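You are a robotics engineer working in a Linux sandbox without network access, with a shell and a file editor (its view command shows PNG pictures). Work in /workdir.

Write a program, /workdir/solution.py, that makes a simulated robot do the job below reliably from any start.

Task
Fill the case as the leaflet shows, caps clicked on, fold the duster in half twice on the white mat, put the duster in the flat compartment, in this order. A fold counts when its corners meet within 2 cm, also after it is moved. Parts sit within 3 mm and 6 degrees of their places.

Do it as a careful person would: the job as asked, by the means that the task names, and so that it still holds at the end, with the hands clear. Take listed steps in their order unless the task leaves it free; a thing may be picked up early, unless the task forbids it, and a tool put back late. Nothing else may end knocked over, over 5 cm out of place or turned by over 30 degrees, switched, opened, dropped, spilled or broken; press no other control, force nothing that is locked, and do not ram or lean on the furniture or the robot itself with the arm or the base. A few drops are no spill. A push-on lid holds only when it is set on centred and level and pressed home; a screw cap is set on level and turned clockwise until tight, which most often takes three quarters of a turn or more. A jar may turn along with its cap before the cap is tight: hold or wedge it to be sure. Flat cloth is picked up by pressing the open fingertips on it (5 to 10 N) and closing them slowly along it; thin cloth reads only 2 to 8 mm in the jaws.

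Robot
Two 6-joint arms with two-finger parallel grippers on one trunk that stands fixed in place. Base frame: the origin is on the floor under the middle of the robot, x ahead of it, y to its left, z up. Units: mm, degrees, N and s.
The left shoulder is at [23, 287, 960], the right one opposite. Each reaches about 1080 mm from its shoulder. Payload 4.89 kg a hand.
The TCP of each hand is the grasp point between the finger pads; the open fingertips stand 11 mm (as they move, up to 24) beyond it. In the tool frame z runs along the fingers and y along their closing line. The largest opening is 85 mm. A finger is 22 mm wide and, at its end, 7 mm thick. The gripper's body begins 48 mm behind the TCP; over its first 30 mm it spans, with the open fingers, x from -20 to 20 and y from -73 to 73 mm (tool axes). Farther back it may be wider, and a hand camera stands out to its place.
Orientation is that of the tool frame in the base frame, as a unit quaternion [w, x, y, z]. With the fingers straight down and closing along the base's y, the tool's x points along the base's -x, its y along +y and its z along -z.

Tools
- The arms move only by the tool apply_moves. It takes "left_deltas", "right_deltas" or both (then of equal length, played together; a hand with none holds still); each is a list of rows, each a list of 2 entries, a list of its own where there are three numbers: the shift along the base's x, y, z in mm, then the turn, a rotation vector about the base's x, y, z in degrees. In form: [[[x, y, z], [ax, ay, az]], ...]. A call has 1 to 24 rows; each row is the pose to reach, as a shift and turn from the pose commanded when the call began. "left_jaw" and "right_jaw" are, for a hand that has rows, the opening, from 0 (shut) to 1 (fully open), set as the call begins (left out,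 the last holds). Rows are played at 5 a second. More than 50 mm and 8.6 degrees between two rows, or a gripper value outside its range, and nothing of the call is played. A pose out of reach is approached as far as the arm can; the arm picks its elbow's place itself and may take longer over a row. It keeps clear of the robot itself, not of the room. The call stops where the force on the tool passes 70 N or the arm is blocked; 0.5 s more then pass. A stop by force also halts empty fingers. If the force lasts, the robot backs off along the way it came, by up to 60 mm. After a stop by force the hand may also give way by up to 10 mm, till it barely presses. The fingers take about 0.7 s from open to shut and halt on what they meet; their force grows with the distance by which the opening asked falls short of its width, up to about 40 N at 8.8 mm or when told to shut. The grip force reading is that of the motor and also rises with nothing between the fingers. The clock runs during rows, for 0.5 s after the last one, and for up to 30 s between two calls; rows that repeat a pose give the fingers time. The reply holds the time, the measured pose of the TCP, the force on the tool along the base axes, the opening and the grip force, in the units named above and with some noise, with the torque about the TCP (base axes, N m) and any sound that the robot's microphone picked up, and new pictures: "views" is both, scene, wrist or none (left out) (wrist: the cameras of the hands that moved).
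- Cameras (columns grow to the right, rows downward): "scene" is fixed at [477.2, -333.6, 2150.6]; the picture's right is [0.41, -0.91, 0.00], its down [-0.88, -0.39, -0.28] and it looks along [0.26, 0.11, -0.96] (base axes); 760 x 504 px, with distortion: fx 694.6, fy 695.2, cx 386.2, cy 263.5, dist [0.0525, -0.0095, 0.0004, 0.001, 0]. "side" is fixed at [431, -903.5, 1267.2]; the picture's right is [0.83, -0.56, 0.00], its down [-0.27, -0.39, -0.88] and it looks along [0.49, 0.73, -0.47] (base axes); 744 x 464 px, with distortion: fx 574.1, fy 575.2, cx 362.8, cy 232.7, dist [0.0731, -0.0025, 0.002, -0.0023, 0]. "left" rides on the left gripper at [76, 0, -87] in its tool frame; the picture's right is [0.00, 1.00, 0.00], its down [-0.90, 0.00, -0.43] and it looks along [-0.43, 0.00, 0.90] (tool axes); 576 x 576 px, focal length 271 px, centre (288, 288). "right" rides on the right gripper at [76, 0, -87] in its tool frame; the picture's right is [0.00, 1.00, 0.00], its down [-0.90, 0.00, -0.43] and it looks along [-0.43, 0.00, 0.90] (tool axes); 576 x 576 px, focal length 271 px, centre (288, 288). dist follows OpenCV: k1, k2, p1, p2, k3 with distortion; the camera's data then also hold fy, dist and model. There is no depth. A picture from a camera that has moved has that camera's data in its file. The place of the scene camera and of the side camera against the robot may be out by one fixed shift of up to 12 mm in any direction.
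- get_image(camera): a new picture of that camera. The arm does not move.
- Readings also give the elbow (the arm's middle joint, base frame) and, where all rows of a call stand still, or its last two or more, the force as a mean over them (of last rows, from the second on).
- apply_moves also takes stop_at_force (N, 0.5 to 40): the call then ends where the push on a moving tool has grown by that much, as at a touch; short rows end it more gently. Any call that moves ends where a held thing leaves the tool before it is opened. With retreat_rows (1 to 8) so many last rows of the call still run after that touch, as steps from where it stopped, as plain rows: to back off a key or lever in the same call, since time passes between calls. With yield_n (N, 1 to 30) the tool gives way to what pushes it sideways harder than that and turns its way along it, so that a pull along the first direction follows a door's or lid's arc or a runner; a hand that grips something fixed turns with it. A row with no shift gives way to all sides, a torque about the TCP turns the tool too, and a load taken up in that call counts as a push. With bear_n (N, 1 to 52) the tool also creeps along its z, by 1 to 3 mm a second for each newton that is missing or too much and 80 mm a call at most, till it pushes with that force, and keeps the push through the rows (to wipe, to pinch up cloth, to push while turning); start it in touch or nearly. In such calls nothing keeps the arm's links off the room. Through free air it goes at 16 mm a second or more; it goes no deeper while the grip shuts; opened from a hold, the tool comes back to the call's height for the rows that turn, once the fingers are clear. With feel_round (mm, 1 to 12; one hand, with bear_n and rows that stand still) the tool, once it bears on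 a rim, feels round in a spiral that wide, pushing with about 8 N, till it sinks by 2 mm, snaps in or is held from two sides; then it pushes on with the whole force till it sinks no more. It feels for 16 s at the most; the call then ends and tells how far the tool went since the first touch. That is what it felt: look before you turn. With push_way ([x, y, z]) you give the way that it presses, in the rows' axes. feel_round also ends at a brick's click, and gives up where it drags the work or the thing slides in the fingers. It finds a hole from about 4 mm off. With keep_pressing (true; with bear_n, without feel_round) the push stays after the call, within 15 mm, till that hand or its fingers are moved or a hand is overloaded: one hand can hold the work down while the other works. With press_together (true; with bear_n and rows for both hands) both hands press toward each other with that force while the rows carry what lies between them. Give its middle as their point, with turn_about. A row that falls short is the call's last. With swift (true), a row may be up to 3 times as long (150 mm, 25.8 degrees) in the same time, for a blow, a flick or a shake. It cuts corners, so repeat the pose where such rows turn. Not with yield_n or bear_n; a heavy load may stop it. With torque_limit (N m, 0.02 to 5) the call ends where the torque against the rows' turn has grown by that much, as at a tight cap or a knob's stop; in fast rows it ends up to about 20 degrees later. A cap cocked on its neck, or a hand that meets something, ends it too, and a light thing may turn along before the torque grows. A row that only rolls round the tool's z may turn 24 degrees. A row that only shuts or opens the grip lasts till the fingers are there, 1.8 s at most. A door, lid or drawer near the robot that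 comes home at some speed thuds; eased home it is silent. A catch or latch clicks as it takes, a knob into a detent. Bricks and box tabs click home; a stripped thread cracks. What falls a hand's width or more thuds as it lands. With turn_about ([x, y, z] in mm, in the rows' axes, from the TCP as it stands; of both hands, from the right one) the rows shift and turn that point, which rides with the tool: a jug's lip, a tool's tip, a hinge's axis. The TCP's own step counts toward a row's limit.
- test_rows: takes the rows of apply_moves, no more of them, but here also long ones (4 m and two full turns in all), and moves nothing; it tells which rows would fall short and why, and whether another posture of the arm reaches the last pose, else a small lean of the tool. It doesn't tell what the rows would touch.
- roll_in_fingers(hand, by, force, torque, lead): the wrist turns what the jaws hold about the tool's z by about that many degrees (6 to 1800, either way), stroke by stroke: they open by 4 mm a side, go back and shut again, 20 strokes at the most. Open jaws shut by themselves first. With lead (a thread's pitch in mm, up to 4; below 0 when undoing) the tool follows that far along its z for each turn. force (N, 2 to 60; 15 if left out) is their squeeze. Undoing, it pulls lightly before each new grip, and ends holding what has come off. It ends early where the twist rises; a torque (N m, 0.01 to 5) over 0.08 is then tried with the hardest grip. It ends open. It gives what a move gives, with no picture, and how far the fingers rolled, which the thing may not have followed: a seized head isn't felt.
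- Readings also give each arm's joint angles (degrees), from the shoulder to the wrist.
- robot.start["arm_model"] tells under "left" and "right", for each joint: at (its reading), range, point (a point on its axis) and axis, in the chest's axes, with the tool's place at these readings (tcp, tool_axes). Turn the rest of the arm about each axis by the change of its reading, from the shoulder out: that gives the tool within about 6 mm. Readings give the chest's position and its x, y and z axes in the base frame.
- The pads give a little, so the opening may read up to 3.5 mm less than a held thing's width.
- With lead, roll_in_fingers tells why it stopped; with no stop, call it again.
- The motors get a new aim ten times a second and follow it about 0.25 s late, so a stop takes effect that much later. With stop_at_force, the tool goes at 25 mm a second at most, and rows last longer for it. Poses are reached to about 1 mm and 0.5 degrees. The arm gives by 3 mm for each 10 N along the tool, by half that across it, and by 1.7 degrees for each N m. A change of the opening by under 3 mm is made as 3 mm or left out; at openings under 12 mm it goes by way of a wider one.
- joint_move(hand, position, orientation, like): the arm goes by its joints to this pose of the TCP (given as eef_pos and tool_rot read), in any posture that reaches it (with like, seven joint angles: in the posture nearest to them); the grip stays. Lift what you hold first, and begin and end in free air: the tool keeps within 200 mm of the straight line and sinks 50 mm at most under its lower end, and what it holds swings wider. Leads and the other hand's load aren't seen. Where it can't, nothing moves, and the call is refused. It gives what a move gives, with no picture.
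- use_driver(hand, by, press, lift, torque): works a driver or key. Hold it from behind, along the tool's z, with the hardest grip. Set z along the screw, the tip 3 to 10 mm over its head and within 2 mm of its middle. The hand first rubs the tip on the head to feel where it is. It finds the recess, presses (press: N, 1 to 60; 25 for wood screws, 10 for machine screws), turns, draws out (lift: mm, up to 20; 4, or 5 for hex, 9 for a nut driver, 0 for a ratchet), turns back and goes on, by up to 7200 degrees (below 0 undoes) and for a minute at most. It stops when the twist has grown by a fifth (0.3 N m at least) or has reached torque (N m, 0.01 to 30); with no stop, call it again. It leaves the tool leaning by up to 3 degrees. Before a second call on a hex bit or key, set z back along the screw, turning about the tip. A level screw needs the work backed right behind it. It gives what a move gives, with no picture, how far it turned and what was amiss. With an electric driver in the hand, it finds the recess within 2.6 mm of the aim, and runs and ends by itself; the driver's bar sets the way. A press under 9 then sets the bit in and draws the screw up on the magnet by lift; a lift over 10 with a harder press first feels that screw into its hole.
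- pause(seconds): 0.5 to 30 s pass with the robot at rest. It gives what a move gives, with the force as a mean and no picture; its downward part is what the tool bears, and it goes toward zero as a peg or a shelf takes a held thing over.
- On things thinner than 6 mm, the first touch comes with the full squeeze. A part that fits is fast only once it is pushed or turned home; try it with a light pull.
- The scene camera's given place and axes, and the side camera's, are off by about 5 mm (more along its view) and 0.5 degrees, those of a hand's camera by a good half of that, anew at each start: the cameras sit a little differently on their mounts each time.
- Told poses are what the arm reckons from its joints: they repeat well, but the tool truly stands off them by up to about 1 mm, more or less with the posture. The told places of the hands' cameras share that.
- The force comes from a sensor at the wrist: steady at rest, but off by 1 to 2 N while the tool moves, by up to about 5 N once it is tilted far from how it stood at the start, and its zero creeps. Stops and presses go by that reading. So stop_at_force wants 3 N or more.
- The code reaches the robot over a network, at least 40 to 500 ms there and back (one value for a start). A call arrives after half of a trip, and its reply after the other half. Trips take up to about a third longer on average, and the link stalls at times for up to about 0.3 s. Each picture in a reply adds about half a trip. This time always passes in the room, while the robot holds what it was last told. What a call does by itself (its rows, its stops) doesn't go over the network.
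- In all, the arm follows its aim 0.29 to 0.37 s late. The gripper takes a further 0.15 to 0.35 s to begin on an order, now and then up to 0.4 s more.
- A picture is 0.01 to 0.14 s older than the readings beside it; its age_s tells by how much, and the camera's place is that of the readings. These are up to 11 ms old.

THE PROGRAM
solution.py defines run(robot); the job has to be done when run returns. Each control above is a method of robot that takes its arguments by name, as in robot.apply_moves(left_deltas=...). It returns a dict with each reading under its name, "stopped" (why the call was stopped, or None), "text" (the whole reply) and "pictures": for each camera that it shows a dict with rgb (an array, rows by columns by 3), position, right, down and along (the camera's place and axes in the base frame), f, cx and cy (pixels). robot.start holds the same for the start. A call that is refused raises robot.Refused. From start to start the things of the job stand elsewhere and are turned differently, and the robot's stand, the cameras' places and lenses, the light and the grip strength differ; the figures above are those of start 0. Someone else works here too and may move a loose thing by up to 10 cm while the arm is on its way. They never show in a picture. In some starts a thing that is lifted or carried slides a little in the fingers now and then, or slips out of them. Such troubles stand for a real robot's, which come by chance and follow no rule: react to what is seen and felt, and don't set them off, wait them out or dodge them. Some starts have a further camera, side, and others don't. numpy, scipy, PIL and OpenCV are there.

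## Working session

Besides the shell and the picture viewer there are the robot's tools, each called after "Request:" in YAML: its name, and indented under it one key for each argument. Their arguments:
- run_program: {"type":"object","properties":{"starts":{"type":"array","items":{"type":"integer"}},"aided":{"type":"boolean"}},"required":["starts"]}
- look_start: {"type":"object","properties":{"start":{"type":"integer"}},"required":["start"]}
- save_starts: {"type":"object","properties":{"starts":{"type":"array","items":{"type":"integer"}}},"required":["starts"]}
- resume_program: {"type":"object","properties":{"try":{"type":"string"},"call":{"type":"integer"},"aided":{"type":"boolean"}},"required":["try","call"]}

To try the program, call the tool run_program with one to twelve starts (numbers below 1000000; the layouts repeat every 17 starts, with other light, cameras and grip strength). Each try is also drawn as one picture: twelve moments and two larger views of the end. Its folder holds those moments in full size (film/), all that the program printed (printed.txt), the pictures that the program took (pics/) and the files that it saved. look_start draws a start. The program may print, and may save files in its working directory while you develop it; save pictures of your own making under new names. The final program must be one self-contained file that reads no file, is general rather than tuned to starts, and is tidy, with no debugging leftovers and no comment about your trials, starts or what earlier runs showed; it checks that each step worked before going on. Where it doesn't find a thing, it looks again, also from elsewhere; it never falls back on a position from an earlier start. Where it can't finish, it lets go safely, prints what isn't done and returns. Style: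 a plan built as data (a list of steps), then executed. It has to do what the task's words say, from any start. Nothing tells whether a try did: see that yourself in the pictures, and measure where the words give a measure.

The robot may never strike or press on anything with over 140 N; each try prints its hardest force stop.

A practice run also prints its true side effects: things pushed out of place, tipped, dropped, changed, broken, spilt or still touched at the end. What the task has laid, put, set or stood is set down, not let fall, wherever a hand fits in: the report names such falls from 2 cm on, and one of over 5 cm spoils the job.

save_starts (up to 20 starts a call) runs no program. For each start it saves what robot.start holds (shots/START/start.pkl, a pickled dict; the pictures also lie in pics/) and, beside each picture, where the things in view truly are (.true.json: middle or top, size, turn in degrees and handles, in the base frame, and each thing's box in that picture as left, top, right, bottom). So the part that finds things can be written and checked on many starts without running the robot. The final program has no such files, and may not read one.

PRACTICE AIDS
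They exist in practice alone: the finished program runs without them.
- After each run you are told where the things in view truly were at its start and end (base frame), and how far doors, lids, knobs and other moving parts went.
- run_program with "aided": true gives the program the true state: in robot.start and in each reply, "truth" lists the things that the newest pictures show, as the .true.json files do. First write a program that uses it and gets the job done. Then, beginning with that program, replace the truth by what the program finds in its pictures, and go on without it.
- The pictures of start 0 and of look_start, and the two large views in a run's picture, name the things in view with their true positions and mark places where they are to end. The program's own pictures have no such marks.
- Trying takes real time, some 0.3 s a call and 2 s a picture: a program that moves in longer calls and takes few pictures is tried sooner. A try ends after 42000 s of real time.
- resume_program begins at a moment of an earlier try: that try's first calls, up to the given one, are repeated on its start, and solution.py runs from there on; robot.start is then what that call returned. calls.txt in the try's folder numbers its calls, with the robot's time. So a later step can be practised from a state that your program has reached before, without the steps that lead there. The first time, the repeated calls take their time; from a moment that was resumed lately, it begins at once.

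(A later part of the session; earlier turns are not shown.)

```bash
cd /workdir && cat exp/dev.py exp/x_cloth.py src/z_plan.py build.sh
```

```text
# ================================================================ dev hooks (not part of the final program)
import time, pickle, os, traceback, sys
np.set_printoptions(suppress=True)
T0=time.time(); DEV={'n':0,'truth':None,'img':0}
def P(*a):
    with open('log.txt','a') as f: print(*a,file=f)
def thing(name):
    r=[t for t in (DEV['truth'] or []) if t['name']==name]
    return r[0] if r else None
def true_corners():
    d=thing('duster'); return None if d is None else np.array(d['own_corners'])
_init=Rig.__init__
def _rinit(s,robot):
    if 'arm_model' not in robot.start:
        st=pickle.load(open('/workdir/shots/1/start.pkl','rb')); robot.start['arm_model']=st['arm_model']
    DEV['truth']=robot.start.get('truth'); _init(s,robot)
Rig.__init__=_rinit
_call=Rig.call
def _c(s,control,**a):
    r=_call(s,control,**a); DEV['n']+=1
    if r.get('truth'): DEV['truth']=r['truth']
    fr=[f.name for f in traceback.extract_stack()[:-1] if f.name not in('move','go','shift','stay','travel','view','run','<module>','follow','_c','wrapped','_run_module_as_main','_run_code','snap')][-2:]
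    hs=[h for h in HANDS if h+'_deltas' in a or a.get('hand')==h]
    ex=[l for l in r['text'].split('\n') if not l.startswith(('left_','right_','chest','t:','left joints','right joints')) and l.strip() and control!='get_image']
    d=thing('duster') if DEV.get('cloth') else None
    P('#%d t=%.0f r=%.0f'%(DEV['n'],s.reading['t'],time.time()-T0),'/'.join(fr),control if control!='apply_moves' else '',*['%s%s F%s g%.1f/%.0f'%(h[0],s.position(h),s.force(h).round(0).astype(int),s.gap(h),s.reading[h+'_gripper_force']) for h in hs],
      '' if d is None else ('%s '%str(np.array(d['own_corners']).astype(int).tolist()).replace(' ','') if DEV['cloth']>1 or control=='get_image' else '')+'%.2f z%d'%(d['lies_open'],d['top_z']),' | '.join(ex).replace('stopped in row','STOP').replace('; the commanded pose','#').split('#')[0].replace('the force on the tool changed by as much as was asked','force')[:500])
    return r
Rig.call=_c
NAMES={'red eyepiece':'red eyepiece','yellow eyepiece':'yellow eyepiece','blue eyepiece':'blue eyepiece','brass extender tube':'tube','lens fluid bottle':'bottle','orange dust blower':'blower','white eye cap':'white cap','green tube cap':'green cap','teal bottle cap':'teal cap'}
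def tr(name): return [(t['centre'],t['tilt']) for t in (DEV['truth'] or []) if NAMES.get(t['name'])==name]
def spy(owner,name,after=None):
    f=owner[name] if isinstance(owner,dict) else getattr(owner,name)
    def wrapped(*a,**k):
        if after is None: P('=====',name,[x for x in a[1:] if isinstance(x,(str,int,float))])
        r=f(*a,**k)
        if after: P('  >>',name,after(r,*a))
        return r
    if isinstance(owner,dict): owner[name]=wrapped
    else: setattr(owner,name,wrapped)
spy(Bench,'seat'); spy(Bench,'cap'); spy(Bench,'survey'); spy(Bench,'put_back'); spy(Bench,'press')
spy(Bench,'plan_hold',lambda r,*a:np.round(r))
spy(Bench,'lower',lambda r,*a:round(r,1))
spy(Bench,'shows',lambda r,s,n,*a:(r,tr(n)))
spy(Bench,'follow_case',lambda r,s:(s.case.middle.round(1),round(s.case.yaw,2)))
spy(Bench,'notice',lambda r,s,v:(len(r),len(s.loose),sum(s.left.values()),'WRONG' if DEV['truth'] and any(tr(n) and min(norm(np.array(c[:2])-p) for c,_ in tr(n))>10 for n,p in s.loose) else '',' '.join('%s%s'%(n[:3]+n[-3:],p.round().astype(int).tolist()) for n,p in s.loose)))
spy(globals(),'fit_part',lambda r,v,n,f:(n,r.round(1),(r-f[:2]).round(1),min([(np.array(c[:2])-r).round(1).tolist() for c,_ in tr(n)],key=norm,default=None)))
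spy(globals(),'fit_mount',lambda r,s,*a:(r[0].round(2),r[1].round(1),round(r[2],2),[len(d) for _,d in s]))
if 1:
    _oi=Outline.__init__
    def _o(s,plan,*a,**k):
        name='o%03d'%DEV['n']; C=true_corners()
        im=np.clip(plan.rgb[:,:,::-1]*(215/np.percentile(plan.rgb,97)),0,255).astype(np.uint8).copy()
        pickle.dump(dict(rgb=plan.rgb.astype(np.uint8),seen=plan.seen,origin=plan.origin,scale=plan.scale,true=C),open(name+'.pkl','wb'))
        try: _oi(s,plan,*a,**k)
        except Trouble: cv2.imwrite(name+'.png',im); raise
        cv2.polylines(im,[plan.cell(s.points).round().astype(np.int32)],True,(0,255,0),1)
        if C is not None:
            for i,c in enumerate(C): cv2.circle(im,tuple(plan.cell(c).round().astype(int).tolist()),4,(0,0,255),-1 if c[2]<747 else 1)
        im=np.ascontiguousarray(im.transpose(1,0,2)[::-1,::-1]); H,W=im.shape[:2]
        cv2.putText(im,'cover %.2f %s'%(s.cover,'' if s.whole else 'cut'),(200,90),0,0.9,(0,255,255),2)
        cv2.imwrite(name+'.png',im[60:-60,20:-80]); P('OUTLINE',name,'cover %.3f'%s.cover,'whole',s.whole,'ear %.0f'%norm(np.subtract(*s.ear())),*quad(s))
    Outline.__init__=_o
    for _n in ('lay_triangle','unroll','stroke','halve','quarter','stow','lay_halves'): spy(Duster,_n)
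    spy(Duster,'pinch',lambda r,s,g,*a:(r,' '.join('%s%.1f/%.0f(rise %.1f lean %.0f)'%(h[0].upper(),s.rig.gap(h),s.rig.reading[h+'_gripper_force'],g[h].rise,np.degrees(np.arccos(min(1,-g[h].upright.apply(UP)[2])))) for h in g)))
    _di=Dangle.__init__
    def _d(s,views,top):
        name='o%03d'%DEV['n']; C=true_corners(); pickle.dump(dict(views=[v.__dict__ for v in views],top=top,true=C),open('d%03d.pkl'%DEV['n'],'wb'))
        ims=[v.rgb[:,:,::-1].copy() for v in views]
        try:
            _di(s,views,top)
            if s.hold is None: return P('DANGLE none')
            for v,im in zip(views,ims):
                cv2.circle(im,tuple(v.project(s.hold).round().astype(int).tolist()),2,(0,255,0),-1)
                cv2.line(im,*[tuple(v.project(s.hold+at(heading(s.bearing)*k,0)).round().astype(int).tolist()) for k in (-22,22)],(0,255,255),1)
            P('DANGLE',name,'len %.0f'%s.length,'end',(s.end-top).round(),'hold',(s.hold-s.end).round(),'bearing',s.bearing,'widths',s.widths.round(),'' if C is None else 'true %d %s'%(np.linalg.norm(C-s.end,axis=1).argmin(),(C[np.linalg.norm(C-s.end,axis=1).argmin()]-s.end).round()))
        finally:
            cuts=[]
            for v,im in zip(views,ims):
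                for c in ([] if C is None else C): cv2.circle(im,tuple(v.project(c).round().astype(int).tolist()),3,(0,0,255),1)
                x=int(np.clip(v.project(top-UP*300)[0],97,479)); cuts.append(im[:520,x-97:x+97][::-1,::-1])
            cv2.imwrite(name+'.png',np.hstack(cuts))
    Dangle.__init__=_d
    spy(Duster,'catch',lambda r,s,h,d:(r,'%s%.1f/%.0f'%(h[0].upper(),s.rig.gap(h),s.rig.reading[h+'_gripper_force']),None if true_corners() is None else min((s.rig.rotation(h).inv().apply(c-s.rig.position(h)).round().tolist() for c in true_corners()),key=norm)))
    spy(Duster,'pluck',lambda r,s,o:(r,'L%.1f/%.0f'%(s.rig.gap(LEFT),s.rig.reading['left_gripper_force'])))
    def snap(s,tag):
        ims=[]
        for c in (LEFT,RIGHT,'scene','side'):
            try: v=s.rig.view(c)
            except Exception: continue
            im=v.rgb[:,:,::-1].copy()
            if c=='scene':
                x,y=v.project((s.tips(LEFT)+s.tips(RIGHT))/2-UP*80).astype(int); x=np.clip(x,200,560); y=np.clip(y,200,304); im=im[y-200:y+200,x-200:x+200]
            if c in HANDS: im=np.ascontiguousarray(np.rot90(im,-SIDES[c]))
            ims.append(cv2.resize(im,(560,560)))
        for k,im in enumerate(ims): cv2.imwrite('o%03d%s%d.png'%(DEV['n'],tag,k),im)
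        C=true_corners()
        if C is not None: P('NOTE',tag,'span %.0f'%norm(s.tips(LEFT)-s.tips(RIGHT)),(C-(s.tips(LEFT)+s.tips(RIGHT))/2).round().astype(int).tolist())
    if DEV.get('snap',1):
        _tt=Duster.tauten
        def _t(s):
            P('NOTE span before %.0f'%norm(s.tips(LEFT)-s.tips(RIGHT))); r=_tt(s)
            if DEV.get('cloth'): snap(s,'t')
            return r
        Duster.tauten=_t
    spy(Outline,'misfit',lambda r,*a:round(r,1))
    def quad(s):
        if s.cover<0.2: return []
        Q=s.corners(); C=true_corners(); out=['\n  QUAD sides',[round(norm(Q[i]-Q[i-1])) for i in (1,2,3,0)],'gaps',[round(np.linalg.norm(s.points-q,axis=1).min()) for q in Q]]
        if C is not None:
            D=sorted(round(norm(a-b)) for a,b in itertools.combinations(C,2))
            out+=['TRUE d',D if D[0]<45 else '',str([(C[i]-at(Q[np.linalg.norm(Q-C[i,:2],axis=1).argmin()],742)).round().astype(int).tolist() for i in range(4)]).replace(' ','')]
        return out
def cloth_setup(robot):
    rig=Rig(robot); DEV['cloth']=1; b=Bench(rig)
    c=thing('eyepiece case'); m=thing('white mat')
    if c is None or m is None:
        rig.call('get_image',camera='scene'); c=thing('eyepiece case'); m=thing('white mat')
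    b.case=Case(c['centre'][:2],c['yaw']+90)
    b.tops={n:BED+KINDS[n].height+3 for n in HOLES}
    d=Duster(rig,b); d.mat=np.array(m['top'][:2])
    return rig,b,d

ROUNDS=1; FLAT=14
def run(robot):
    rig,b,d=cloth_setup(robot); DEV['cloth']=2; tops=b.tops; b.tops={}
    try:
        b.locate_case(); d.locate_mat(); b.tops=tops
        P('MAT',d.mat,thing('white mat')['top'])
        d.spread(); d.halve(); d.quarter(); d.stow()
    except Trouble as e: P('TROUBLE',e)


# ---------------------------------------------------------------- the job

PLAN = [
    ("find the case", "bench", "locate_case"),
    ("find the parts", "bench", "survey"),
    ("put the tube in", "bench", "seat", "tube"),
    ("put the bottle in", "bench", "seat", "bottle"),
    ("put the blower in", "bench", "seat", "blower"),
    ("put the blue eyepiece in", "bench", "seat", "blue eyepiece"),
    ("put the yellow eyepiece in", "bench", "seat", "yellow eyepiece"),
    ("put the red eyepiece in", "bench", "seat", "red eyepiece"),
    ("cap the bottle", "bench", "cap", "teal cap", "bottle"),
    ("cap the tube", "bench", "cap", "green cap", "tube"),
    ("cap the blue eyepiece", "bench", "cap", "white cap", "blue eyepiece"),
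    ("cap the yellow eyepiece", "bench", "cap", "white cap", "yellow eyepiece"),
    ("cap the red eyepiece", "bench", "cap", "white cap", "red eyepiece"),
]


def run(robot):
    rig = Rig(robot)
    bench = Bench(rig)
    workers = {"bench": bench}
    for index, (_, worker, action, *arguments) in enumerate(PLAN):
        try:
            getattr(workers[worker], action)(*arguments)
        except (Trouble, robot.Refused) as trouble:
            print(f"Stopped, since {trouble}. Not done:", "; ".join(step[0] for step in PLAN[index:]))
            break
    else:
        print("Done.")
    if bench.carried:
        bench.put_back()
    rig.travel(PARKED, LEVEL + 100)
#!/bin/bash
# ./build.sh            -> clean program ; ./build.sh exp/x.py -> with dev hooks (+ experiment overriding run)
cd /workdir
if [ -z "$1" ]; then cat src/*.py > solution.py; else cat src/*.py exp/dev.py "$@" > solution.py; fi
python3 -c "exec(compile(open('solution.py').read(),'solution.py','exec'))" && wc -l solution.py; date
```

```bash
cd /workdir && cat src/a_base.py src/b_rig.py
```

```text
"""Fill the eyepiece case, click the caps on, fold the duster twice and put it away."""
import itertools
from dataclasses import dataclass

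import cv2
import numpy as np
from scipy.optimize import least_squares
from scipy.spatial.transform import Rotation

LEFT, RIGHT = "left", "right"
HANDS = (LEFT, RIGHT)
UP = np.array([0.0, 0.0, 1.0])
JAW_MAX = 85.0
CAMERA = np.array([76.0, 0.0, -87.0])  # hand camera in the tool frame
TIP = 24.0  # how far the shut fingertips stand beyond the TCP


class Trouble(Exception):
    """A step cannot be finished."""


# ---------------------------------------------------------------- geometry

def vec(*values):
    return np.array(values, float)


def at(xy, z):
    return vec(xy[0], xy[1], z)


def norm(v):
    return float(np.linalg.norm(v))


def unit(v):
    return np.asarray(v, float) / max(norm(v), 1e-9)


def heading(angle):
    return vec(np.cos(np.radians(angle)), np.sin(np.radians(angle)))


def bearing(v):
    return float(np.degrees(np.arctan2(v[1], v[0])))


def wrap(angle, period=360.0):
    return (angle + period / 2) % period - period / 2


def ramp(x, zero, one):
    return np.clip((x - zero) / (one - zero), 0, 1)


def cross2(a, b):
    return a[..., 0] * b[..., 1] - a[..., 1] * b[..., 0]


def turn(axis, angle):
    return Rotation.from_euler(axis, angle, degrees=True)


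def tool(yaw=0.0, lean=0.0):
    """Fingers down, closing across the bearing `yaw`, their tips leaning towards it by `lean`."""
    return turn("z", yaw) * turn("y", -lean) * Rotation.from_quat([0, 1, 0, 0])


# ---------------------------------------------------------------- arm

class Arm:
    """Reach of one arm, from the robot's own arm model."""

    def __init__(self, model, chest):
        points = np.array(model["point"], float)
        axes = np.array(model["axis"], float)
        tcp = np.array(model["tcp"], float)
        along = np.array(model["tool_axes"], float)[2]
        flat = lambda v: v - axes[1] * (v @ axes[1])
        self.base = points[0] + chest
        self.upper = norm(flat(points[3] - points[1]))
        self.fore = norm(flat(points[4] - points[3]))
        self.hand = float((tcp - points[5]) @ along)
        wrist = tcp - self.hand * along
        self.knuckle = norm(wrist - points[5])
        self.offset = float((wrist - points[0]) @ axes[1])

    def plane(self, position, rotation):
        """Bearing of the arm's plane, and the way from the shoulder to the forearm's end."""
        along = rotation.apply(UP)
        wrist = position - self.hand * along - self.base
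        radius = max(norm(wrist[:2]), abs(self.offset) + 1)
        azimuth = bearing(wrist) - np.degrees(np.arcsin(self.offset / radius))
        normal = at(heading(azimuth + 90), 0)
        end = wrist - self.offset * normal - self.knuckle * unit(np.cross(along, normal))
        return azimuth, end

    def slack(self, position, rotation):
        """Millimetres that the arm has to spare at this pose, before it is stretched out or meets its shoulder."""
        wrist = position - self.hand * rotation.apply(UP) - self.base
        return min(self.upper + self.fore - norm(self.plane(position, rotation)[1]),
                   norm(wrist[:2]) - 280 + 0.8 * max(wrist[2] - 72, 0))

    def radial(self, position):
        return bearing(np.asarray(position)[:2] - self.base[:2])

    def eased(self, position, rotation, slack=18.0):
        """The rotation, leaned outwards or inwards no more than it takes to reach the position."""
        axis = at(heading(self.radial(position) - 90), 0)
        outwards = 1 if norm(position[:2] - self.base[:2]) > 500 else -1
        for lean in outwards * np.arange(0, 62, 2):
            leaned = Rotation.from_rotvec(axis * lean, degrees=True) * rotation
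            if self.slack(position, leaned) >= slack:
                break
        return leaned

    def bend(self, position, rotation):
        """Angle of the first wrist joint, which ends at 273 degrees."""
        azimuth, end = self.plane(position, rotation)
        out, along, reach = at(heading(azimuth), 0), rotation.apply(UP), norm(end)
        fore = np.arccos(np.clip((self.fore ** 2 + reach ** 2 - self.upper ** 2) / (2 * self.fore * reach), -1, 1))
        return float(np.degrees(np.arctan2(end @ out, end[2]) + fore + np.arctan2(along @ out, -along[2])))

    def skew(self, position, rotation):
        """Angle between the hand and the arm's plane; at 90 degrees the wrist locks."""
        normal = at(heading(self.plane(position, rotation)[0] + 90), 0)
        return float(np.degrees(np.arcsin(abs(rotation.apply(UP) @ normal))))

    def twist(self, position, rotation):
        """Turn of the last wrist joint, 0 with the camera towards the shoulder."""
        normal = at(heading(self.plane(position, rotation)[0] + 90), 0)
        local = rotation.inv().apply(normal)
        return float(np.degrees(np.arctan2(-local[0], local[1])))


# ---------------------------------------------------------------- cameras

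class View:
    """One picture with the camera's place and lens."""

    def __init__(self, picture, mount=None, jaws_open=False):
        self.rgb = np.ascontiguousarray(picture["rgb"])
        self.free = np.ones(self.rgb.shape[:2], np.uint8)  # where the picture shows the room
        if mount is not None:
            self.free[318:] = 0
            self.free[318:440, 212:364] = jaws_open
        self.told_position = np.array(picture["position"], float)
        told = np.column_stack([picture[k] for k in ("right", "down", "along")])
        self.told_axes = Rotation.from_matrix(told).as_matrix()
        self.focal = vec(picture["f"], picture.get("fy", picture["f"]))
        self.centre = vec(picture["cx"], picture["cy"]) - 0.5
        self.dist = np.array(picture.get("dist", np.zeros(5)), float)
        self.correct(np.zeros(6) if mount is None else mount)

    def correct(self, mount):
        """Apply a shift (mm) and a turn (degrees) of the camera, both in its own axes."""
        self.position = self.told_position + self.told_axes @ mount[:3]
        self.axes = self.told_axes @ Rotation.from_rotvec(mount[3:], degrees=True).as_matrix()

    def project(self, points):
        local = (np.asarray(points, float) - self.position) @ self.axes
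        depth = np.maximum(local[..., 2], 1.0)
        x, y = np.clip(local[..., 0] / depth, -2, 2), np.clip(local[..., 1] / depth, -2, 2)
        k1, k2, p1, p2, k3 = self.dist
        r2 = x * x + y * y
        gain = 1 + r2 * (k1 + r2 * (k2 + r2 * k3))
        bent = np.stack([x * gain + 2 * p1 * x * y + p2 * (r2 + 2 * x * x),
                         y * gain + 2 * p2 * x * y + p1 * (r2 + 2 * y * y)], -1)
        return bent * self.focal + self.centre

    def on_plane(self, pixels, z):
        """Where the rays through the pixels meet the height z."""
        pixels = np.asarray(pixels, float)
        scaled = ((pixels - self.centre) / self.focal).reshape(-1, 1, 2)
        ideal = cv2.undistortPoints(scaled, np.eye(3), self.dist).reshape(pixels.shape)
        rays = np.concatenate([ideal, np.ones_like(ideal[..., :1])], -1) @ self.axes.T
        return self.position + rays * ((z - self.position[2]) / rays[..., 2])[..., None]

    def sees(self, pixels):
        """Whether pixels lie in the picture and are not known to be hidden."""
        inside = ((pixels >= 2) & (pixels < vec(*self.free.shape[::-1]) - 3)).all(-1)
        return inside & (self.sample(pixels, self.free) > 0)

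    def hide(self, points):
        """Take what lies behind a solid, given by points round it, for unseen."""
        cv2.fillConvexPoly(self.free, cv2.convexHull(self.project(points).round().astype(np.int32)), 0)

    def sample(self, pixels, image=None):
        image = self.rgb if image is None else image
        grid = np.asarray(pixels, np.float32)
        flat = grid.reshape(-1, grid.shape[-2] if grid.ndim > 1 else 1, 2)
        values = cv2.remap(image, flat, None, cv2.INTER_LINEAR, borderMode=cv2.BORDER_REPLICATE)
        return values.reshape(grid.shape[:-1] + image.shape[2:])


class Plan:
    """A picture redrawn as a ground plan at one height; columns run along x, rows along y."""

    def __init__(self, view, middle, half, z, scale=1.0):
        self.view, self.scale = view, scale
        self.origin = np.asarray(middle[:2], float) - half
        xs, ys = (np.arange(0, 2 * h, scale) for h in np.broadcast_to(half, 2))
        x, y = np.meshgrid(xs + self.origin[0], ys + self.origin[1])
        self.pixels = view.project(np.stack([x, y, np.full_like(x, z)], -1))
        self.seen = view.sees(self.pixels)

    def of(self, image):
        """An image that is aligned with the picture, redrawn; zero where the picture shows nothing."""
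        values = self.view.sample(self.pixels, image.astype(np.float32))
        values[~self.seen] = 0
        return values

    @property
    def rgb(self):
        return self.of(self.view.rgb)

    def ring_mean(self, image, inner, outer):
        """For each cell, the mean of the redrawn image over a ring (mm) round it."""
        reach = np.arange(-np.ceil(outer / self.scale), np.ceil(outer / self.scale) + 1) * self.scale
        radius = np.hypot(*np.meshgrid(reach, reach))
        soft = self.scale / 2
        kernel = ramp(radius, outer + soft, outer - soft) * (ramp(radius, inner - soft, inner + soft) if inner else 1)
        return cv2.filter2D(self.of(image), -1, kernel / kernel.sum(), borderType=cv2.BORDER_CONSTANT)

    def peaks(self, score, least, apart, count):
        """(score, place) of the best cells, at least `apart` mm from each other."""
        score, found = score.astype(np.float32), []
        while len(found) < count:
            _, best, _, cell = cv2.minMaxLoc(score)
            if best < least:
                break
            found.append((best, self.place(cell)))
            cv2.circle(score, cell, int(apart / self.scale), 0, -1)
        return found

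    def place(self, cells):
        return self.origin + np.asarray(cells, float) * self.scale

    def places(self):
        return self.place(np.stack(np.indices(self.seen.shape)[::-1], -1))

    def cell(self, places):
        return (np.asarray(places, float)[..., :2] - self.origin) / self.scale


# ---------------------------------------------------------------- motion

class Rig:
    """The robot's controls, with absolute poses and the latest readings."""

    def __init__(self, robot):
        self.robot = robot
        self.reading = robot.start
        chest = np.array(robot.start["chest position"], float)
        self.arms = {hand: Arm(robot.start["arm_model"][hand], chest) for hand in HANDS}
        self.mounts = {hand: np.zeros(6) for hand in HANDS}
        self.snaps = 0

    def position(self, hand):
        return np.array(self.reading[hand + "_eef_pos"], float)

    def rotation(self, hand):
        w, x, y, z = self.reading[hand + "_tool_rot"]
        return Rotation.from_quat([x, y, z, w])

    def force(self, hand):
        return np.array(self.reading[hand + "_contact_force"], float)

    def gap(self, hand):
        return float(self.reading[hand + "_finger_gap"])

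    def call(self, control, **arguments):
        reply = getattr(self.robot, control)(**arguments)
        if LEFT + "_eef_pos" in reply:
            self.reading = reply
        self.snaps += any(sound in str(reply.get("heard")) for sound in ("snap", "click"))
        return reply

    def view(self, camera):
        reply = self.call("get_image", camera=camera)
        return View(reply["pictures"][camera], self.mounts.get(camera), camera in HANDS and self.gap(camera) > 80)

    def turning(self, hand, start, end):
        """Rotation along a leg as a function of its fraction, never through the wrist's stop."""
        first, last = (self.arms[hand].twist(*pose) for pose in (start, end))
        roll = first - last if abs(first - last) > 130 else 0.0
        rest = (end[1] * turn("z", -roll) * start[1].inv()).as_rotvec()
        angle = abs(roll) + np.degrees(norm(rest))
        return angle, lambda f: Rotation.from_rotvec(rest * f) * start[1] * turn("z", roll * f)

    def move(self, paths, jaw=None, step=46.0, spin=8.0, dwell=0, **options):
        """Take each hand through its list of (position, rotation); None keeps either as it is.

        Returns why the robot stopped early, or None.
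        """
        rows = {hand: [] for hand in paths}
        now = {hand: (self.position(hand), self.rotation(hand)) for hand in paths}
        for leg in zip(*paths.values()):
            ends = {hand: (now[hand][0] if p is None else np.asarray(p, float),
                           now[hand][1] if r is None else r) for hand, (p, r) in zip(paths, leg)}
            turns = {hand: self.turning(hand, now[hand], ends[hand]) for hand in paths}
            count = max(max(norm(ends[h][0] - now[h][0]) / step, turns[h][0] / spin) for h in paths)
            count = max(1, int(np.ceil(count - 1e-6)))
            for hand in paths:
                shift = ends[hand][0] - now[hand][0]
                rows[hand] += [(now[hand][0] + shift * i / count, turns[hand][1](i / count))
                               for i in range(1, count + 1)]
            now = ends
        for poses in rows.values():
            poses += poses[-1:] * dwell
        total = len(next(iter(rows.values())))
        size = int(np.ceil(total / np.ceil(total / 24)))
        origins = {hand: (self.position(hand), self.rotation(hand)) for hand in paths}
        for first in range(0, total, size):
            arguments = dict(options)
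            for hand, poses in rows.items():
                p0, r0 = poses[first - 1] if first else origins[hand]
                arguments[hand + "_deltas"] = [
                    [(p - p0).tolist(), (r * r0.inv()).as_rotvec(degrees=True).tolist()]
                    for p, r in poses[first:first + size]]
                opening = jaw.get(hand) if isinstance(jaw, dict) else jaw
                if opening is not None:
                    arguments[hand + "_jaw"] = float(np.clip(opening / JAW_MAX, 0, 1))
            stopped = self.call("apply_moves", **arguments)["stopped"]
            if stopped:
                return stopped
        return None

    def go(self, hand, position=None, rotation=None, **options):
        return self.move({hand: [(position, rotation)]}, **options)

    def shift(self, hands, by, **options):
        return self.move({hand: [(self.position(hand) + by, None)] for hand in hands}, **options)

    def stay(self, hands, **options):
        return self.move({hand: [(None, None)] for hand in hands}, **options)

    def travel(self, goals, level, **options):
        """Go to each hand's (position, rotation), sideways only at or above the height `level`."""
        paths = {}
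        for hand, (position, rotation) in goals.items():
            arm, here, held = self.arms[hand], self.position(hand), self.rotation(hand)
            rise, above = at(here, max(here[2], level)), at(position, max(position[2], level))
            paths[hand] = [(rise, arm.eased(rise, held, 8)), (above, arm.eased(above, rotation, 8)),
                           (position, rotation)]
        stands = {hand: [self.position(hand)] + [p for p, _ in path] for hand, path in paths.items()}
        legs = [i for i in range(3) if i == 1 or any(norm(s[i + 1] - s[i]) > 1 for s in stands.values())]
        return self.move({hand: [path[i] for i in legs] for hand, path in paths.items()}, **options)

    def viewpoint(self, hand, target, distance, yaw, lean=0.0):
        """Tool pose that has the target in the middle of the free part of the hand's picture."""
        ray = turn("y", -6).apply(UP)
        for extra in range(0, 45, 3):
            rotation = tool(yaw, lean + extra)
            position = target - rotation.apply(CAMERA + ray * distance)
            if self.arms[hand].slack(position, rotation) > 15:
                break
        return position, rotation
```

```bash
cd /workdir && cat src/c_set.py src/e_bench.py
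```

```text
# ---------------------------------------------------------------- the set and its case

@dataclass
class Kind:
    """One sort of part. All are round and stand upright; heights count from the foot."""
    radius: float
    height: float
    grip: float  # height of the finger pads' hold; 0 is as low as the table allows
    marks: list  # rings that give it away: (colours, height, inner and outer radius, share that will do)
    edges: list  # circles that show sharply: (height, radius, degrees to each side of the camera)
    count: int = 1


def eyepiece(colour):
    marks = [(colour, 62, 11.5, 14.5, 1), ("lens", 61, 0, 8, 0.9), (f"{colour} lens dark", 44, 13, 17, 0.8)]
    return Kind(18.5, 62, 46, marks, [(62, 14.9, 180), (62, 11.1, 180)])


def cap(colour, radius, count=1):
    marks = [(colour, 14, 0, radius / 2, 1), (colour, 14, radius - 4, radius - 1.5, 1),
             ("table", 7, radius + 6, radius + 10, 0.9), (f"not {colour}", 7, radius + 4, radius + 8, 1)]
    return Kind(radius, 14, 0, marks, [(14, radius - 0.1, 180)], count)


KINDS = {
    "blower": Kind(22.5, 102, 42, [("orange", 18, 10, 16, 1), ("orange", 43, 15, 22, 1), ("orange", 66, 11, 17, 1)],
                   [(71.5, 5.5, 80)]),
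    "red eyepiece": eyepiece("red"),
    "yellow eyepiece": eyepiece("yellow"),
    "blue eyepiece": eyepiece("blue"),
    "tube": Kind(19.5, 78, 56, [("yellow white", 78, 16.5, 19, 1), ("yellow", 78, 16.5, 19, 0.6),
                                ("table teal white", 76, 0, 11, 0.9)], [(78, 19.1, 180), (78, 15.9, 180)]),
    "bottle": Kind(13, 80, 48, [("white", 80, 0, 7.5, 1), ("not white", 80, 10, 15, 0.35), ("teal", 30, 0, 15, 0.3),
                                ("teal white", 25, 0, 11, 0.9), ("teal white", 55, 0, 11, 0.9),
                                ("table teal", 52, 10, 12.5, 0.5), ("not white", 10, 17, 23, 0.75)],
                   [(80, 8, 180), (65, 8.2, 70), (44, 12.7, 70)]),
    "green cap": cap("green", 22.5),
    "white cap": cap("white", 19, 3),
    "teal cap": cap("teal", 11),
}
BULB = (43.0, vec(22.8, 22.8, 35.6))  # the blower's bulb: height of its middle, and its half axes
TABLE = 740.0
WALL = TABLE + 24  # top of the case
RIM = TABLE + 22  # top of the block with the holes
BED = TABLE + 5  # floor of the holes and of the compartment
MAT = 336.0
CASE = vec(324, 198)
PITCH = 62.0
# Places in the case's own axes: from its middle towards the holes, and to the left of that.
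DOTS = {"red": vec(34.5, PITCH), "yellow": vec(34.5, 0), "blue": vec(34.5, -PITCH)}
HOLES = {"red eyepiece": vec(60.5, PITCH), "yellow eyepiece": vec(60.5, 0), "blue eyepiece": vec(60.5, -PITCH),
         "blower": vec(125.5, PITCH), "bottle": vec(125.5, 0), "tube": vec(125.5, -PITCH)}
OVERLAP = 11.0  # how far a cap reaches down over its part
COMPARTMENT = vec(-65.5, 0)
HOLLOW = vec(182, 188)  # size of the compartment


class Case:
    def __init__(self, middle, yaw):
        self.middle, self.yaw = np.asarray(middle, float), float(yaw)

    @classmethod
    def through(cls, dots):
        """The case whose dots lie at the given places."""
        names = [name for name in DOTS if name in dots]
        case = cls((0, 0), wrap(bearing(dots[names[0]] - dots[names[-1]]) - 90))
        return cls(np.mean([dots[name] - case.place(DOTS[name]) for name in names], axis=0), case.yaw)

    def place(self, local):
        local = np.asarray(local, float)
        return self.middle + local[..., :1] * heading(self.yaw) + local[..., 1:] * heading(self.yaw + 90)

    def local(self, places):
        return (np.asarray(places, float)[..., :2] - self.middle) @ np.column_stack(
            [heading(self.yaw), heading(self.yaw + 90)])


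# ---------------------------------------------------------------- filling the case

LEVEL = TABLE + 150  # at this height the empty hand passes over every part
WORKSPACE = (vec(750, -100), vec(600, 800))  # middle and half size of what the arms can reach
YARD = (vec(20, -230), vec(350, 340))  # the same for where parts may stand, in the case's axes
SURVEY = [(-10, -240, 320), (150, -240, 280), (-110, -130, 230), (170, -100, 230), (-80, -390, 230),
          (170, -390, 230), (40, -260, 200), (-170, 20, 260)]
PARKED = {LEFT: (vec(330, 620, 1080), tool(20)), RIGHT: (vec(300, -680, 1080), tool(-30))}
DOWN = [0, 0, -1]


def fingertips(gap):
    """How far the fingertips stand beyond the TCP at an opening."""
    return float(np.sqrt(57.5 ** 2 - (gap / 2 - 5.7) ** 2) - 33)


def hand_shape(gap):
    """The hand as balls (x, y, z, radius) in the tool frame."""
    half, tip = gap / 2, fingertips(gap)
    finger = [(8, half + 3.5, tip - 3, 3.5), (8, half + 4, tip - 13, 4), (8, half + 5, tip - 24, 5),
              (7, half + 7, tip - 35, 7), (8, half + 16, tip - 47, 8), (8, half + 25, tip - 51, 8),
              (8, 58, -68, 10), (10, 12, -58, 10)]
    balls = [(x * i, y * side, z, r) for x, y, z, r in finger for i in (-1, 0, 1) for side in (-1, 1)]
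    balls += [(0, 0, z, 42) for z in (-110, -150, -190)] + [(81, 0, -98, 27), (55, 0, -115, 22)]
    return np.array(balls, float)


class Bench:
    """Moves the parts from the table into the case, with the right hand."""

    def __init__(self, rig):
        self.rig = rig
        self.case = None
        self.loose = []  # (kind's name, place) of what is known to stand on the table
        self.left = {name: kind.count for name, kind in KINDS.items()}
        self.tops = {}  # height reached by each part in the case, cap included
        self.carried = None  # (kind's name, pose at which it was taken)

    # ---- where things are

    def hover(self, position, rotation, level=LEVEL, **options):
        above = at(position, level)
        goal = (above, self.rig.arms[RIGHT].eased(above, rotation, 8))
        return self.rig.travel({RIGHT: goal}, min(level, LEVEL + 40), dwell=1, **options)

    def sight_dots(self, place, height, swing=0.0, beyond=0.0, half=190):
        """(view, dot pixels) with the hand above a place."""
        radial = self.rig.arms[RIGHT].radial(place)
        self.hover(place + heading(radial) * beyond, tool(radial + swing), TABLE + height)
        view = self.rig.view(RIGHT)
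        return view, find_dots(view, place, half)

    def locate_case(self):
        """Find the case, and by its dots how the hand camera sits."""
        rig = self.rig
        rig.travel({LEFT: PARKED[LEFT]}, LEVEL + 100)
        guesses = guess_case(rig.view("scene"), *WORKSPACE)[:1]
        for attempt in range(8):
            if not guesses:
                rig.travel({RIGHT: PARKED[RIGHT]}, LEVEL + 100)
                guesses = guess_case(rig.view("scene"), *WORKSPACE) + [vec(x, -120) for x in (480, 680, 880)]
            sightings = [self.sight_dots(guesses.pop(0) + DOTS["yellow"], 320, half=260)]
            if len(sightings[0][1]) < 3:
                continue
            rough = case_from(*sightings[0])
            middle = rough.place(DOTS["yellow"])
            sightings += [self.sight_dots(middle, *pose) for pose in ((160, -70, -15), (150, 0, 40), (160, 70, -15))]
            mount, pose, misfit = fit_mount(sightings, dot_errors, [*rough.middle, rough.yaw])
            self.case = Case(pose[:2], pose[2])
            if misfit < 2.5 and all(dots for _, dots in sightings):
                rig.mounts[RIGHT] = mount
                return
            guesses.insert(0, self.case.middle)
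        raise Trouble("the case was not found")

    def follow_case(self):
        """Measure the case anew, from elsewhere if need be."""
        view, middle = self.rig.view(RIGHT), self.case.place(DOTS["yellow"])
        dots, level = find_dots(view, middle, 150), self.rig.position(RIGHT)[2] - TABLE
        for height, beyond in ((max(level, 170), -20), (260, -30), (320, 50), (320, -110)):
            if not dots:
                view, dots = self.sight_dots(middle, height, beyond=beyond, half=260)
        if not dots:
            raise Trouble("the case is no longer in sight")
        self.case = case_from(view, dots)

    def notice(self, view):
        """Bring the list of loose parts up to date with a picture; returns those that it shows."""
        masks, shown = colours(view), []
        for name in self.tops:
            view.hide(envelope(name, at(self.case.place(HOLES[name]), BED)))
        reach = 0.95 * (view.position[2] - TABLE)
        for name in (name for name in KINDS if self.left[name]):
            plan, score, seen = likeness(view, masks, name, at(view.position, TABLE), reach)
            places = plan.places()
            local = self.case.local(places)
            seen &= np.linalg.norm(places - view.position[:2], axis=2) < reach
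            score *= seen & (np.abs(local) > CASE / 2 + 5).any(2) & (np.abs(local - YARD[0]) < YARD[1]).all(2)
            known = [place for other, place in self.loose if other == name]
            found = [place for likely, place in plan.peaks(score, 0.3, 36, 8)
                     if likely > 0.62 or any(norm(place - old) < 12 for old in known)][:self.left[name]]
            hidden = [old for old in known if all(norm(old - place) > 30 for place in found)
                      and not (seen & (np.linalg.norm(places - old, axis=2) < 6)).sum() > 24]
            self.loose = [entry for entry in self.loose if entry[0] != name]
            self.loose += [(name, place) for place in (found + hidden)[:self.left[name]]]
            for place in found:
                view.hide(envelope(name, at(place, TABLE)))
                shown.append((name, place))
        return shown

    def survey(self, wanted=None):
        """Look over the table from one place after another, until the wanted part (or all) is known."""
        for x, y, height in SURVEY:
            self.hover(self.case.place((x, y)), tool(0), TABLE + height, jaw=JAW_MAX)
            self.notice(self.rig.view(RIGHT))
            names = [name for name, _ in self.loose]
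            if wanted in names or len(names) == sum(self.left.values()):
                return
        if wanted:
            raise Trouble(f"no {wanted} stands on the table")

    def shows(self, name, hole, floor):
        """Whether the hand's camera finds a part at its place in the case."""
        view, foot = self.rig.view(RIGHT), at(self.case.place(HOLES[hole]), floor)
        _, score, _ = likeness(view, colours(view), name, foot, 40)
        return score[18:23, 18:23].max() > 0.3 and norm(fit_part(view, name, foot) - foot[:2]) < 2.6

    # ---- how the hand fits in

    def columns(self, skip):
        """Everything that stands, but for the thing at `skip`, as rows of (x, y, radius, top)."""
        things = [(name, place, TABLE + KINDS[name].height) for name, place in self.loose]
        things += [(name, self.case.place(HOLES[name]), top) for name, top in self.tops.items()]
        rows = [(0, 0, 0, 0)]
        for name, place, top in things:
            if norm(place - skip) > 12:
                rows += [(*place, 22.5, top - 34), (*place, 5, top)] if name == "blower" else \
                    [(*place, KINDS[name].radius + 2, top)]
        return np.array(rows, float)

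    def clearance(self, position, rotation, gap, target):
        """Least distance of the hand from the other parts, the case and whatever stands behind them."""
        shape = hand_shape(gap)
        balls = position + rotation.apply(shape[:, :3])
        columns = self.columns(target)
        aside = np.linalg.norm(balls[:, None, :2] - columns[:, :2], axis=2) - columns[:, 2]
        parts = np.hypot(np.maximum(aside, 0), np.maximum(balls[:, 2:] - columns[:, 3], 0)).min(1)
        local = self.case.local(balls)
        outside = np.linalg.norm(np.maximum(np.abs(local) - CASE / 2, 0), axis=1)
        inside = np.maximum(HOLLOW / 2 - np.abs(local - COMPARTMENT), 0).min(1)
        case = np.hypot(outside + inside, np.maximum(balls[:, 2] - WALL, 0))
        limit = max(target[0] + 38, self.case.middle[0] + CASE[0] / 2)
        leaflet = limit + 0.33 * (balls[:, 2] - TABLE) - balls[:, 0]
        return float((np.minimum(np.minimum(parts, case), leaflet) - shape[:, 3]).min())

    def hold_pose(self, name, foot, yaw, lean):
        """Tool pose that holds a part whose foot is at the given point."""
        kind, rotation = KINDS[name], tool(yaw, lean)
        tip = fingertips(2 * kind.radius)
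        if kind.grip:
            return foot + UP * kind.grip - rotation.apply(UP) * (tip - 13), rotation
        sine = np.sin(np.radians(lean))
        tips = foot + at(heading(yaw) * 9 * sine, 2 + 11 * abs(sine))
        return tips - rotation.apply(UP) * tip, rotation

    def best_yaw(self, name, foot, lean, gap):
        """(cost, yaw) of the best way to have the hand round a part at this lean."""
        arm, options = self.rig.arms[RIGHT], [(np.inf, 0)]
        for swing in range(-96, 97, 8):
            yaw = arm.radial(foot) + swing
            pose = self.hold_pose(name, foot, yaw, lean)
            if arm.slack(*pose) > 12:
                room = self.clearance(*pose, gap, foot[:2])
                options.append((abs(swing) / 12 + 3 * max(12 - room, 0) + 20 * max(3 - room, 0), yaw))
        return min(options)

    def plan_hold(self, name, source, target):
        """One lean, with a yaw for taking the part and a yaw for setting it down."""
        width = 2 * KINDS[name].radius
        options = []
        for lean in (lean for lean in range(-40, 50, 4) if name != "blower" or abs(lean) >= 28):
            (take, first), (put, second) = (self.best_yaw(name, foot, lean, width + extra)
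                                            for foot, extra in ((source, 14), (target, 9)))
            options.append((take + put + abs(lean) / 2, lean, first, second))
        cost, lean, first, second = min(options)
        if cost == np.inf:
            raise Trouble(f"the {name} is out of reach")
        return lean, first, second

    # ---- moving parts

    def lower(self, position, rotation, by_feel, **options):
        """Go down to a pose, the last millimetres by feel; returns by how much the hand stays above it."""
        if not self.rig.go(RIGHT, position + UP * by_feel, rotation, step=32, dwell=1, **options):
            self.rig.go(RIGHT, position, rotation, stop_at_force=8)
        return self.rig.position(RIGHT)[2] - position[2]

    def holds(self, name):
        """Whether the part is in the jaws; the blower's rubber gives."""
        squeeze = 2 * KINDS[name].radius - self.rig.gap(RIGHT)
        return -2.5 < squeeze < (17 if name == "blower" else 8) and self.rig.reading["right_gripper_force"] > 10

    def let_go(self, name):
        self.rig.stay([RIGHT], jaw=2 * KINDS[name].radius + 9)
        self.carried = None
        self.hover(self.rig.position(RIGHT), self.rig.rotation(RIGHT), LEVEL + 15, step=35)

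    def put_back(self):
        """Stand the part in the hand where it was taken from."""
        name, (position, rotation) = self.carried
        self.hover(position, rotation, position[2] + 125)
        self.lower(position - UP * 8, rotation, 30)
        self.let_go(name)

    def take(self, name, target):
        """Pick a part up; returns the lean and the yaw at which to set it down on the target, or None."""
        rig, kind = self.rig, KINDS[name]
        if name not in dict(self.loose):
            self.survey(name)
        place = dict(self.loose)[name]
        lean, yaw, last_yaw = self.plan_hold(name, at(place, TABLE), target)
        self.hover(*self.hold_pose(name, at(place, TABLE), yaw, lean), LEVEL + 15 * (kind.height > 70), jaw=JAW_MAX)
        view = rig.view(RIGHT)
        near = [seen for other, seen in self.notice(view) if other == name and norm(seen - place) < 20]
        if not near:
            self.loose = [entry for entry in self.loose if entry[1] is not place]
            return None
        place, opening = fit_part(view, name, at(near[0], TABLE)), 2 * kind.radius + 14
        if self.clearance(*self.hold_pose(name, at(place, TABLE), yaw, lean), opening, place) < 3:
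            lean, yaw, last_yaw = self.plan_hold(name, at(place, TABLE), target)
            self.hover(*self.hold_pose(name, at(place, TABLE), yaw, lean), LEVEL + 15)
        position, rotation = self.hold_pose(name, at(place, TABLE), yaw, lean)
        if self.lower(position, rotation, min(kind.height - kind.grip, 30) + 16, jaw=opening) < 3:
            rig.stay([RIGHT], jaw=0)
        self.loose = [entry for entry in self.loose if norm(entry[1] - place) > 20]
        if not self.holds(name):
            self.let_go(name)
            return None
        self.carried = (name, (position, rotation))
        return lean, last_yaw

    def aim(self, name, hole, floor, lean, yaw):
        """Carry the part above its place; returns the pose that has it home, or None if it was lost."""
        for _ in range(3):
            position, rotation = self.hold_pose(name, at(self.case.place(HOLES[hole]), floor), yaw, lean)
            level = max(position[2] - floor + BED + 114, LEVEL)
            self.hover(position, rotation, level)
            if not self.holds(name):
                return None
            self.follow_case()
            foot = at(self.case.place(HOLES[hole]), floor)
            if norm(self.hold_pose(name, foot, yaw, lean)[0] - position) < 8:
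                break
        position, rotation = self.hold_pose(name, foot, yaw, lean)
        if norm(self.rig.position(RIGHT)[:2] - position[:2]) > 10:
            self.hover(position, rotation, level)
        return (position, rotation) if self.holds(name) else None

    def bring(self, name, hole, floor, depth):
        """Fetch a part and lower it until it has gone `depth` mm into or over what takes it."""
        rig = self.rig
        for _ in range(7):
            hold = self.take(name, at(self.case.place(HOLES[hole]), floor))
            for search in (4, 6) if hold else ():
                pose = self.aim(name, hole, floor, *hold)
                if not pose:
                    break
                short = self.lower(pose[0] - UP * 6, pose[1], depth + 18) - 6
                if short > 2.5:
                    found = rig.stay([RIGHT], bear_n=16, feel_round=search, push_way=DOWN)
                    short = rig.position(RIGHT)[2] - pose[0][2] - (depth - 8 if found else 0)
                if short < 2.5 and self.holds(name):
                    return
            if self.carried and self.holds(name):
                self.put_back()
            self.carried = None
        raise Trouble(f"the {name} could not be brought to its place")

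    def confirm(self, name, hole, floor):
        """Whether a part is seen at its place, if need be after a second look from elsewhere."""
        if self.shows(name, hole, floor):
            return True
        place = self.case.place(HOLES[hole])
        self.hover(place - (25, 0), tool(self.rig.arms[RIGHT].radial(place)), LEVEL + 50, jaw=JAW_MAX)
        self.follow_case()
        return self.shows(name, hole, floor)

    def seat(self, name):
        """Stand a part in its hole."""
        for _ in range(3):
            self.bring(name, name, BED, RIM - BED)
            self.let_go(name)
            if self.confirm(name, name, BED):
                self.left[name] -= 1
                self.tops[name] = BED + KINDS[name].height
                return
        raise Trouble(f"the {name} does not sit in its hole")

    def press(self, hole, floor):
        """Push a cap home with the shut fingertips; returns whether it clicked or is down."""
        rig, snaps = self.rig, self.rig.snaps
        top = at(self.case.place(HOLES[hole]), floor + 14)
        for lean in range(0, 50, 4):
            yaw = rig.arms[RIGHT].radial(top)
            tips = top + at(heading(yaw) * 9 * bool(lean), 11 * np.sin(np.radians(lean)))
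            rotation = tool(yaw, lean)
            position = tips - rotation.apply(UP) * TIP
            if rig.arms[RIGHT].slack(position, rotation) > 12:
                break
        self.hover(position, rotation, LEVEL + 15, jaw=0)
        self.lower(position - UP * 4, rotation, 24)
        for force in (35, 52):
            if rig.snaps == snaps:
                rig.stay([RIGHT], bear_n=force, push_way=DOWN, dwell=5)
        down = rig.position(RIGHT)[2] - position[2] < 1
        self.hover(position, rotation, LEVEL + 15, step=35)
        return rig.snaps > snaps or down

    def cap(self, name, hole):
        """Set a cap on a part in the case and click it home."""
        rig, floor = self.rig, self.tops[hole] - OVERLAP
        for _ in range(3):
            snaps = rig.snaps
            self.bring(name, hole, floor, OVERLAP)
            if rig.snaps == snaps:
                rig.shift([RIGHT], UP * -10, step=3, dwell=1)
            self.let_go(name)
            if (rig.snaps > snaps or self.press(hole, floor)) and self.confirm(name, hole, floor):
                self.left[name] -= 1
                self.tops[hole] = floor + KINDS[name].height
                return
        raise Trouble(f"the {name} is not on")
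```

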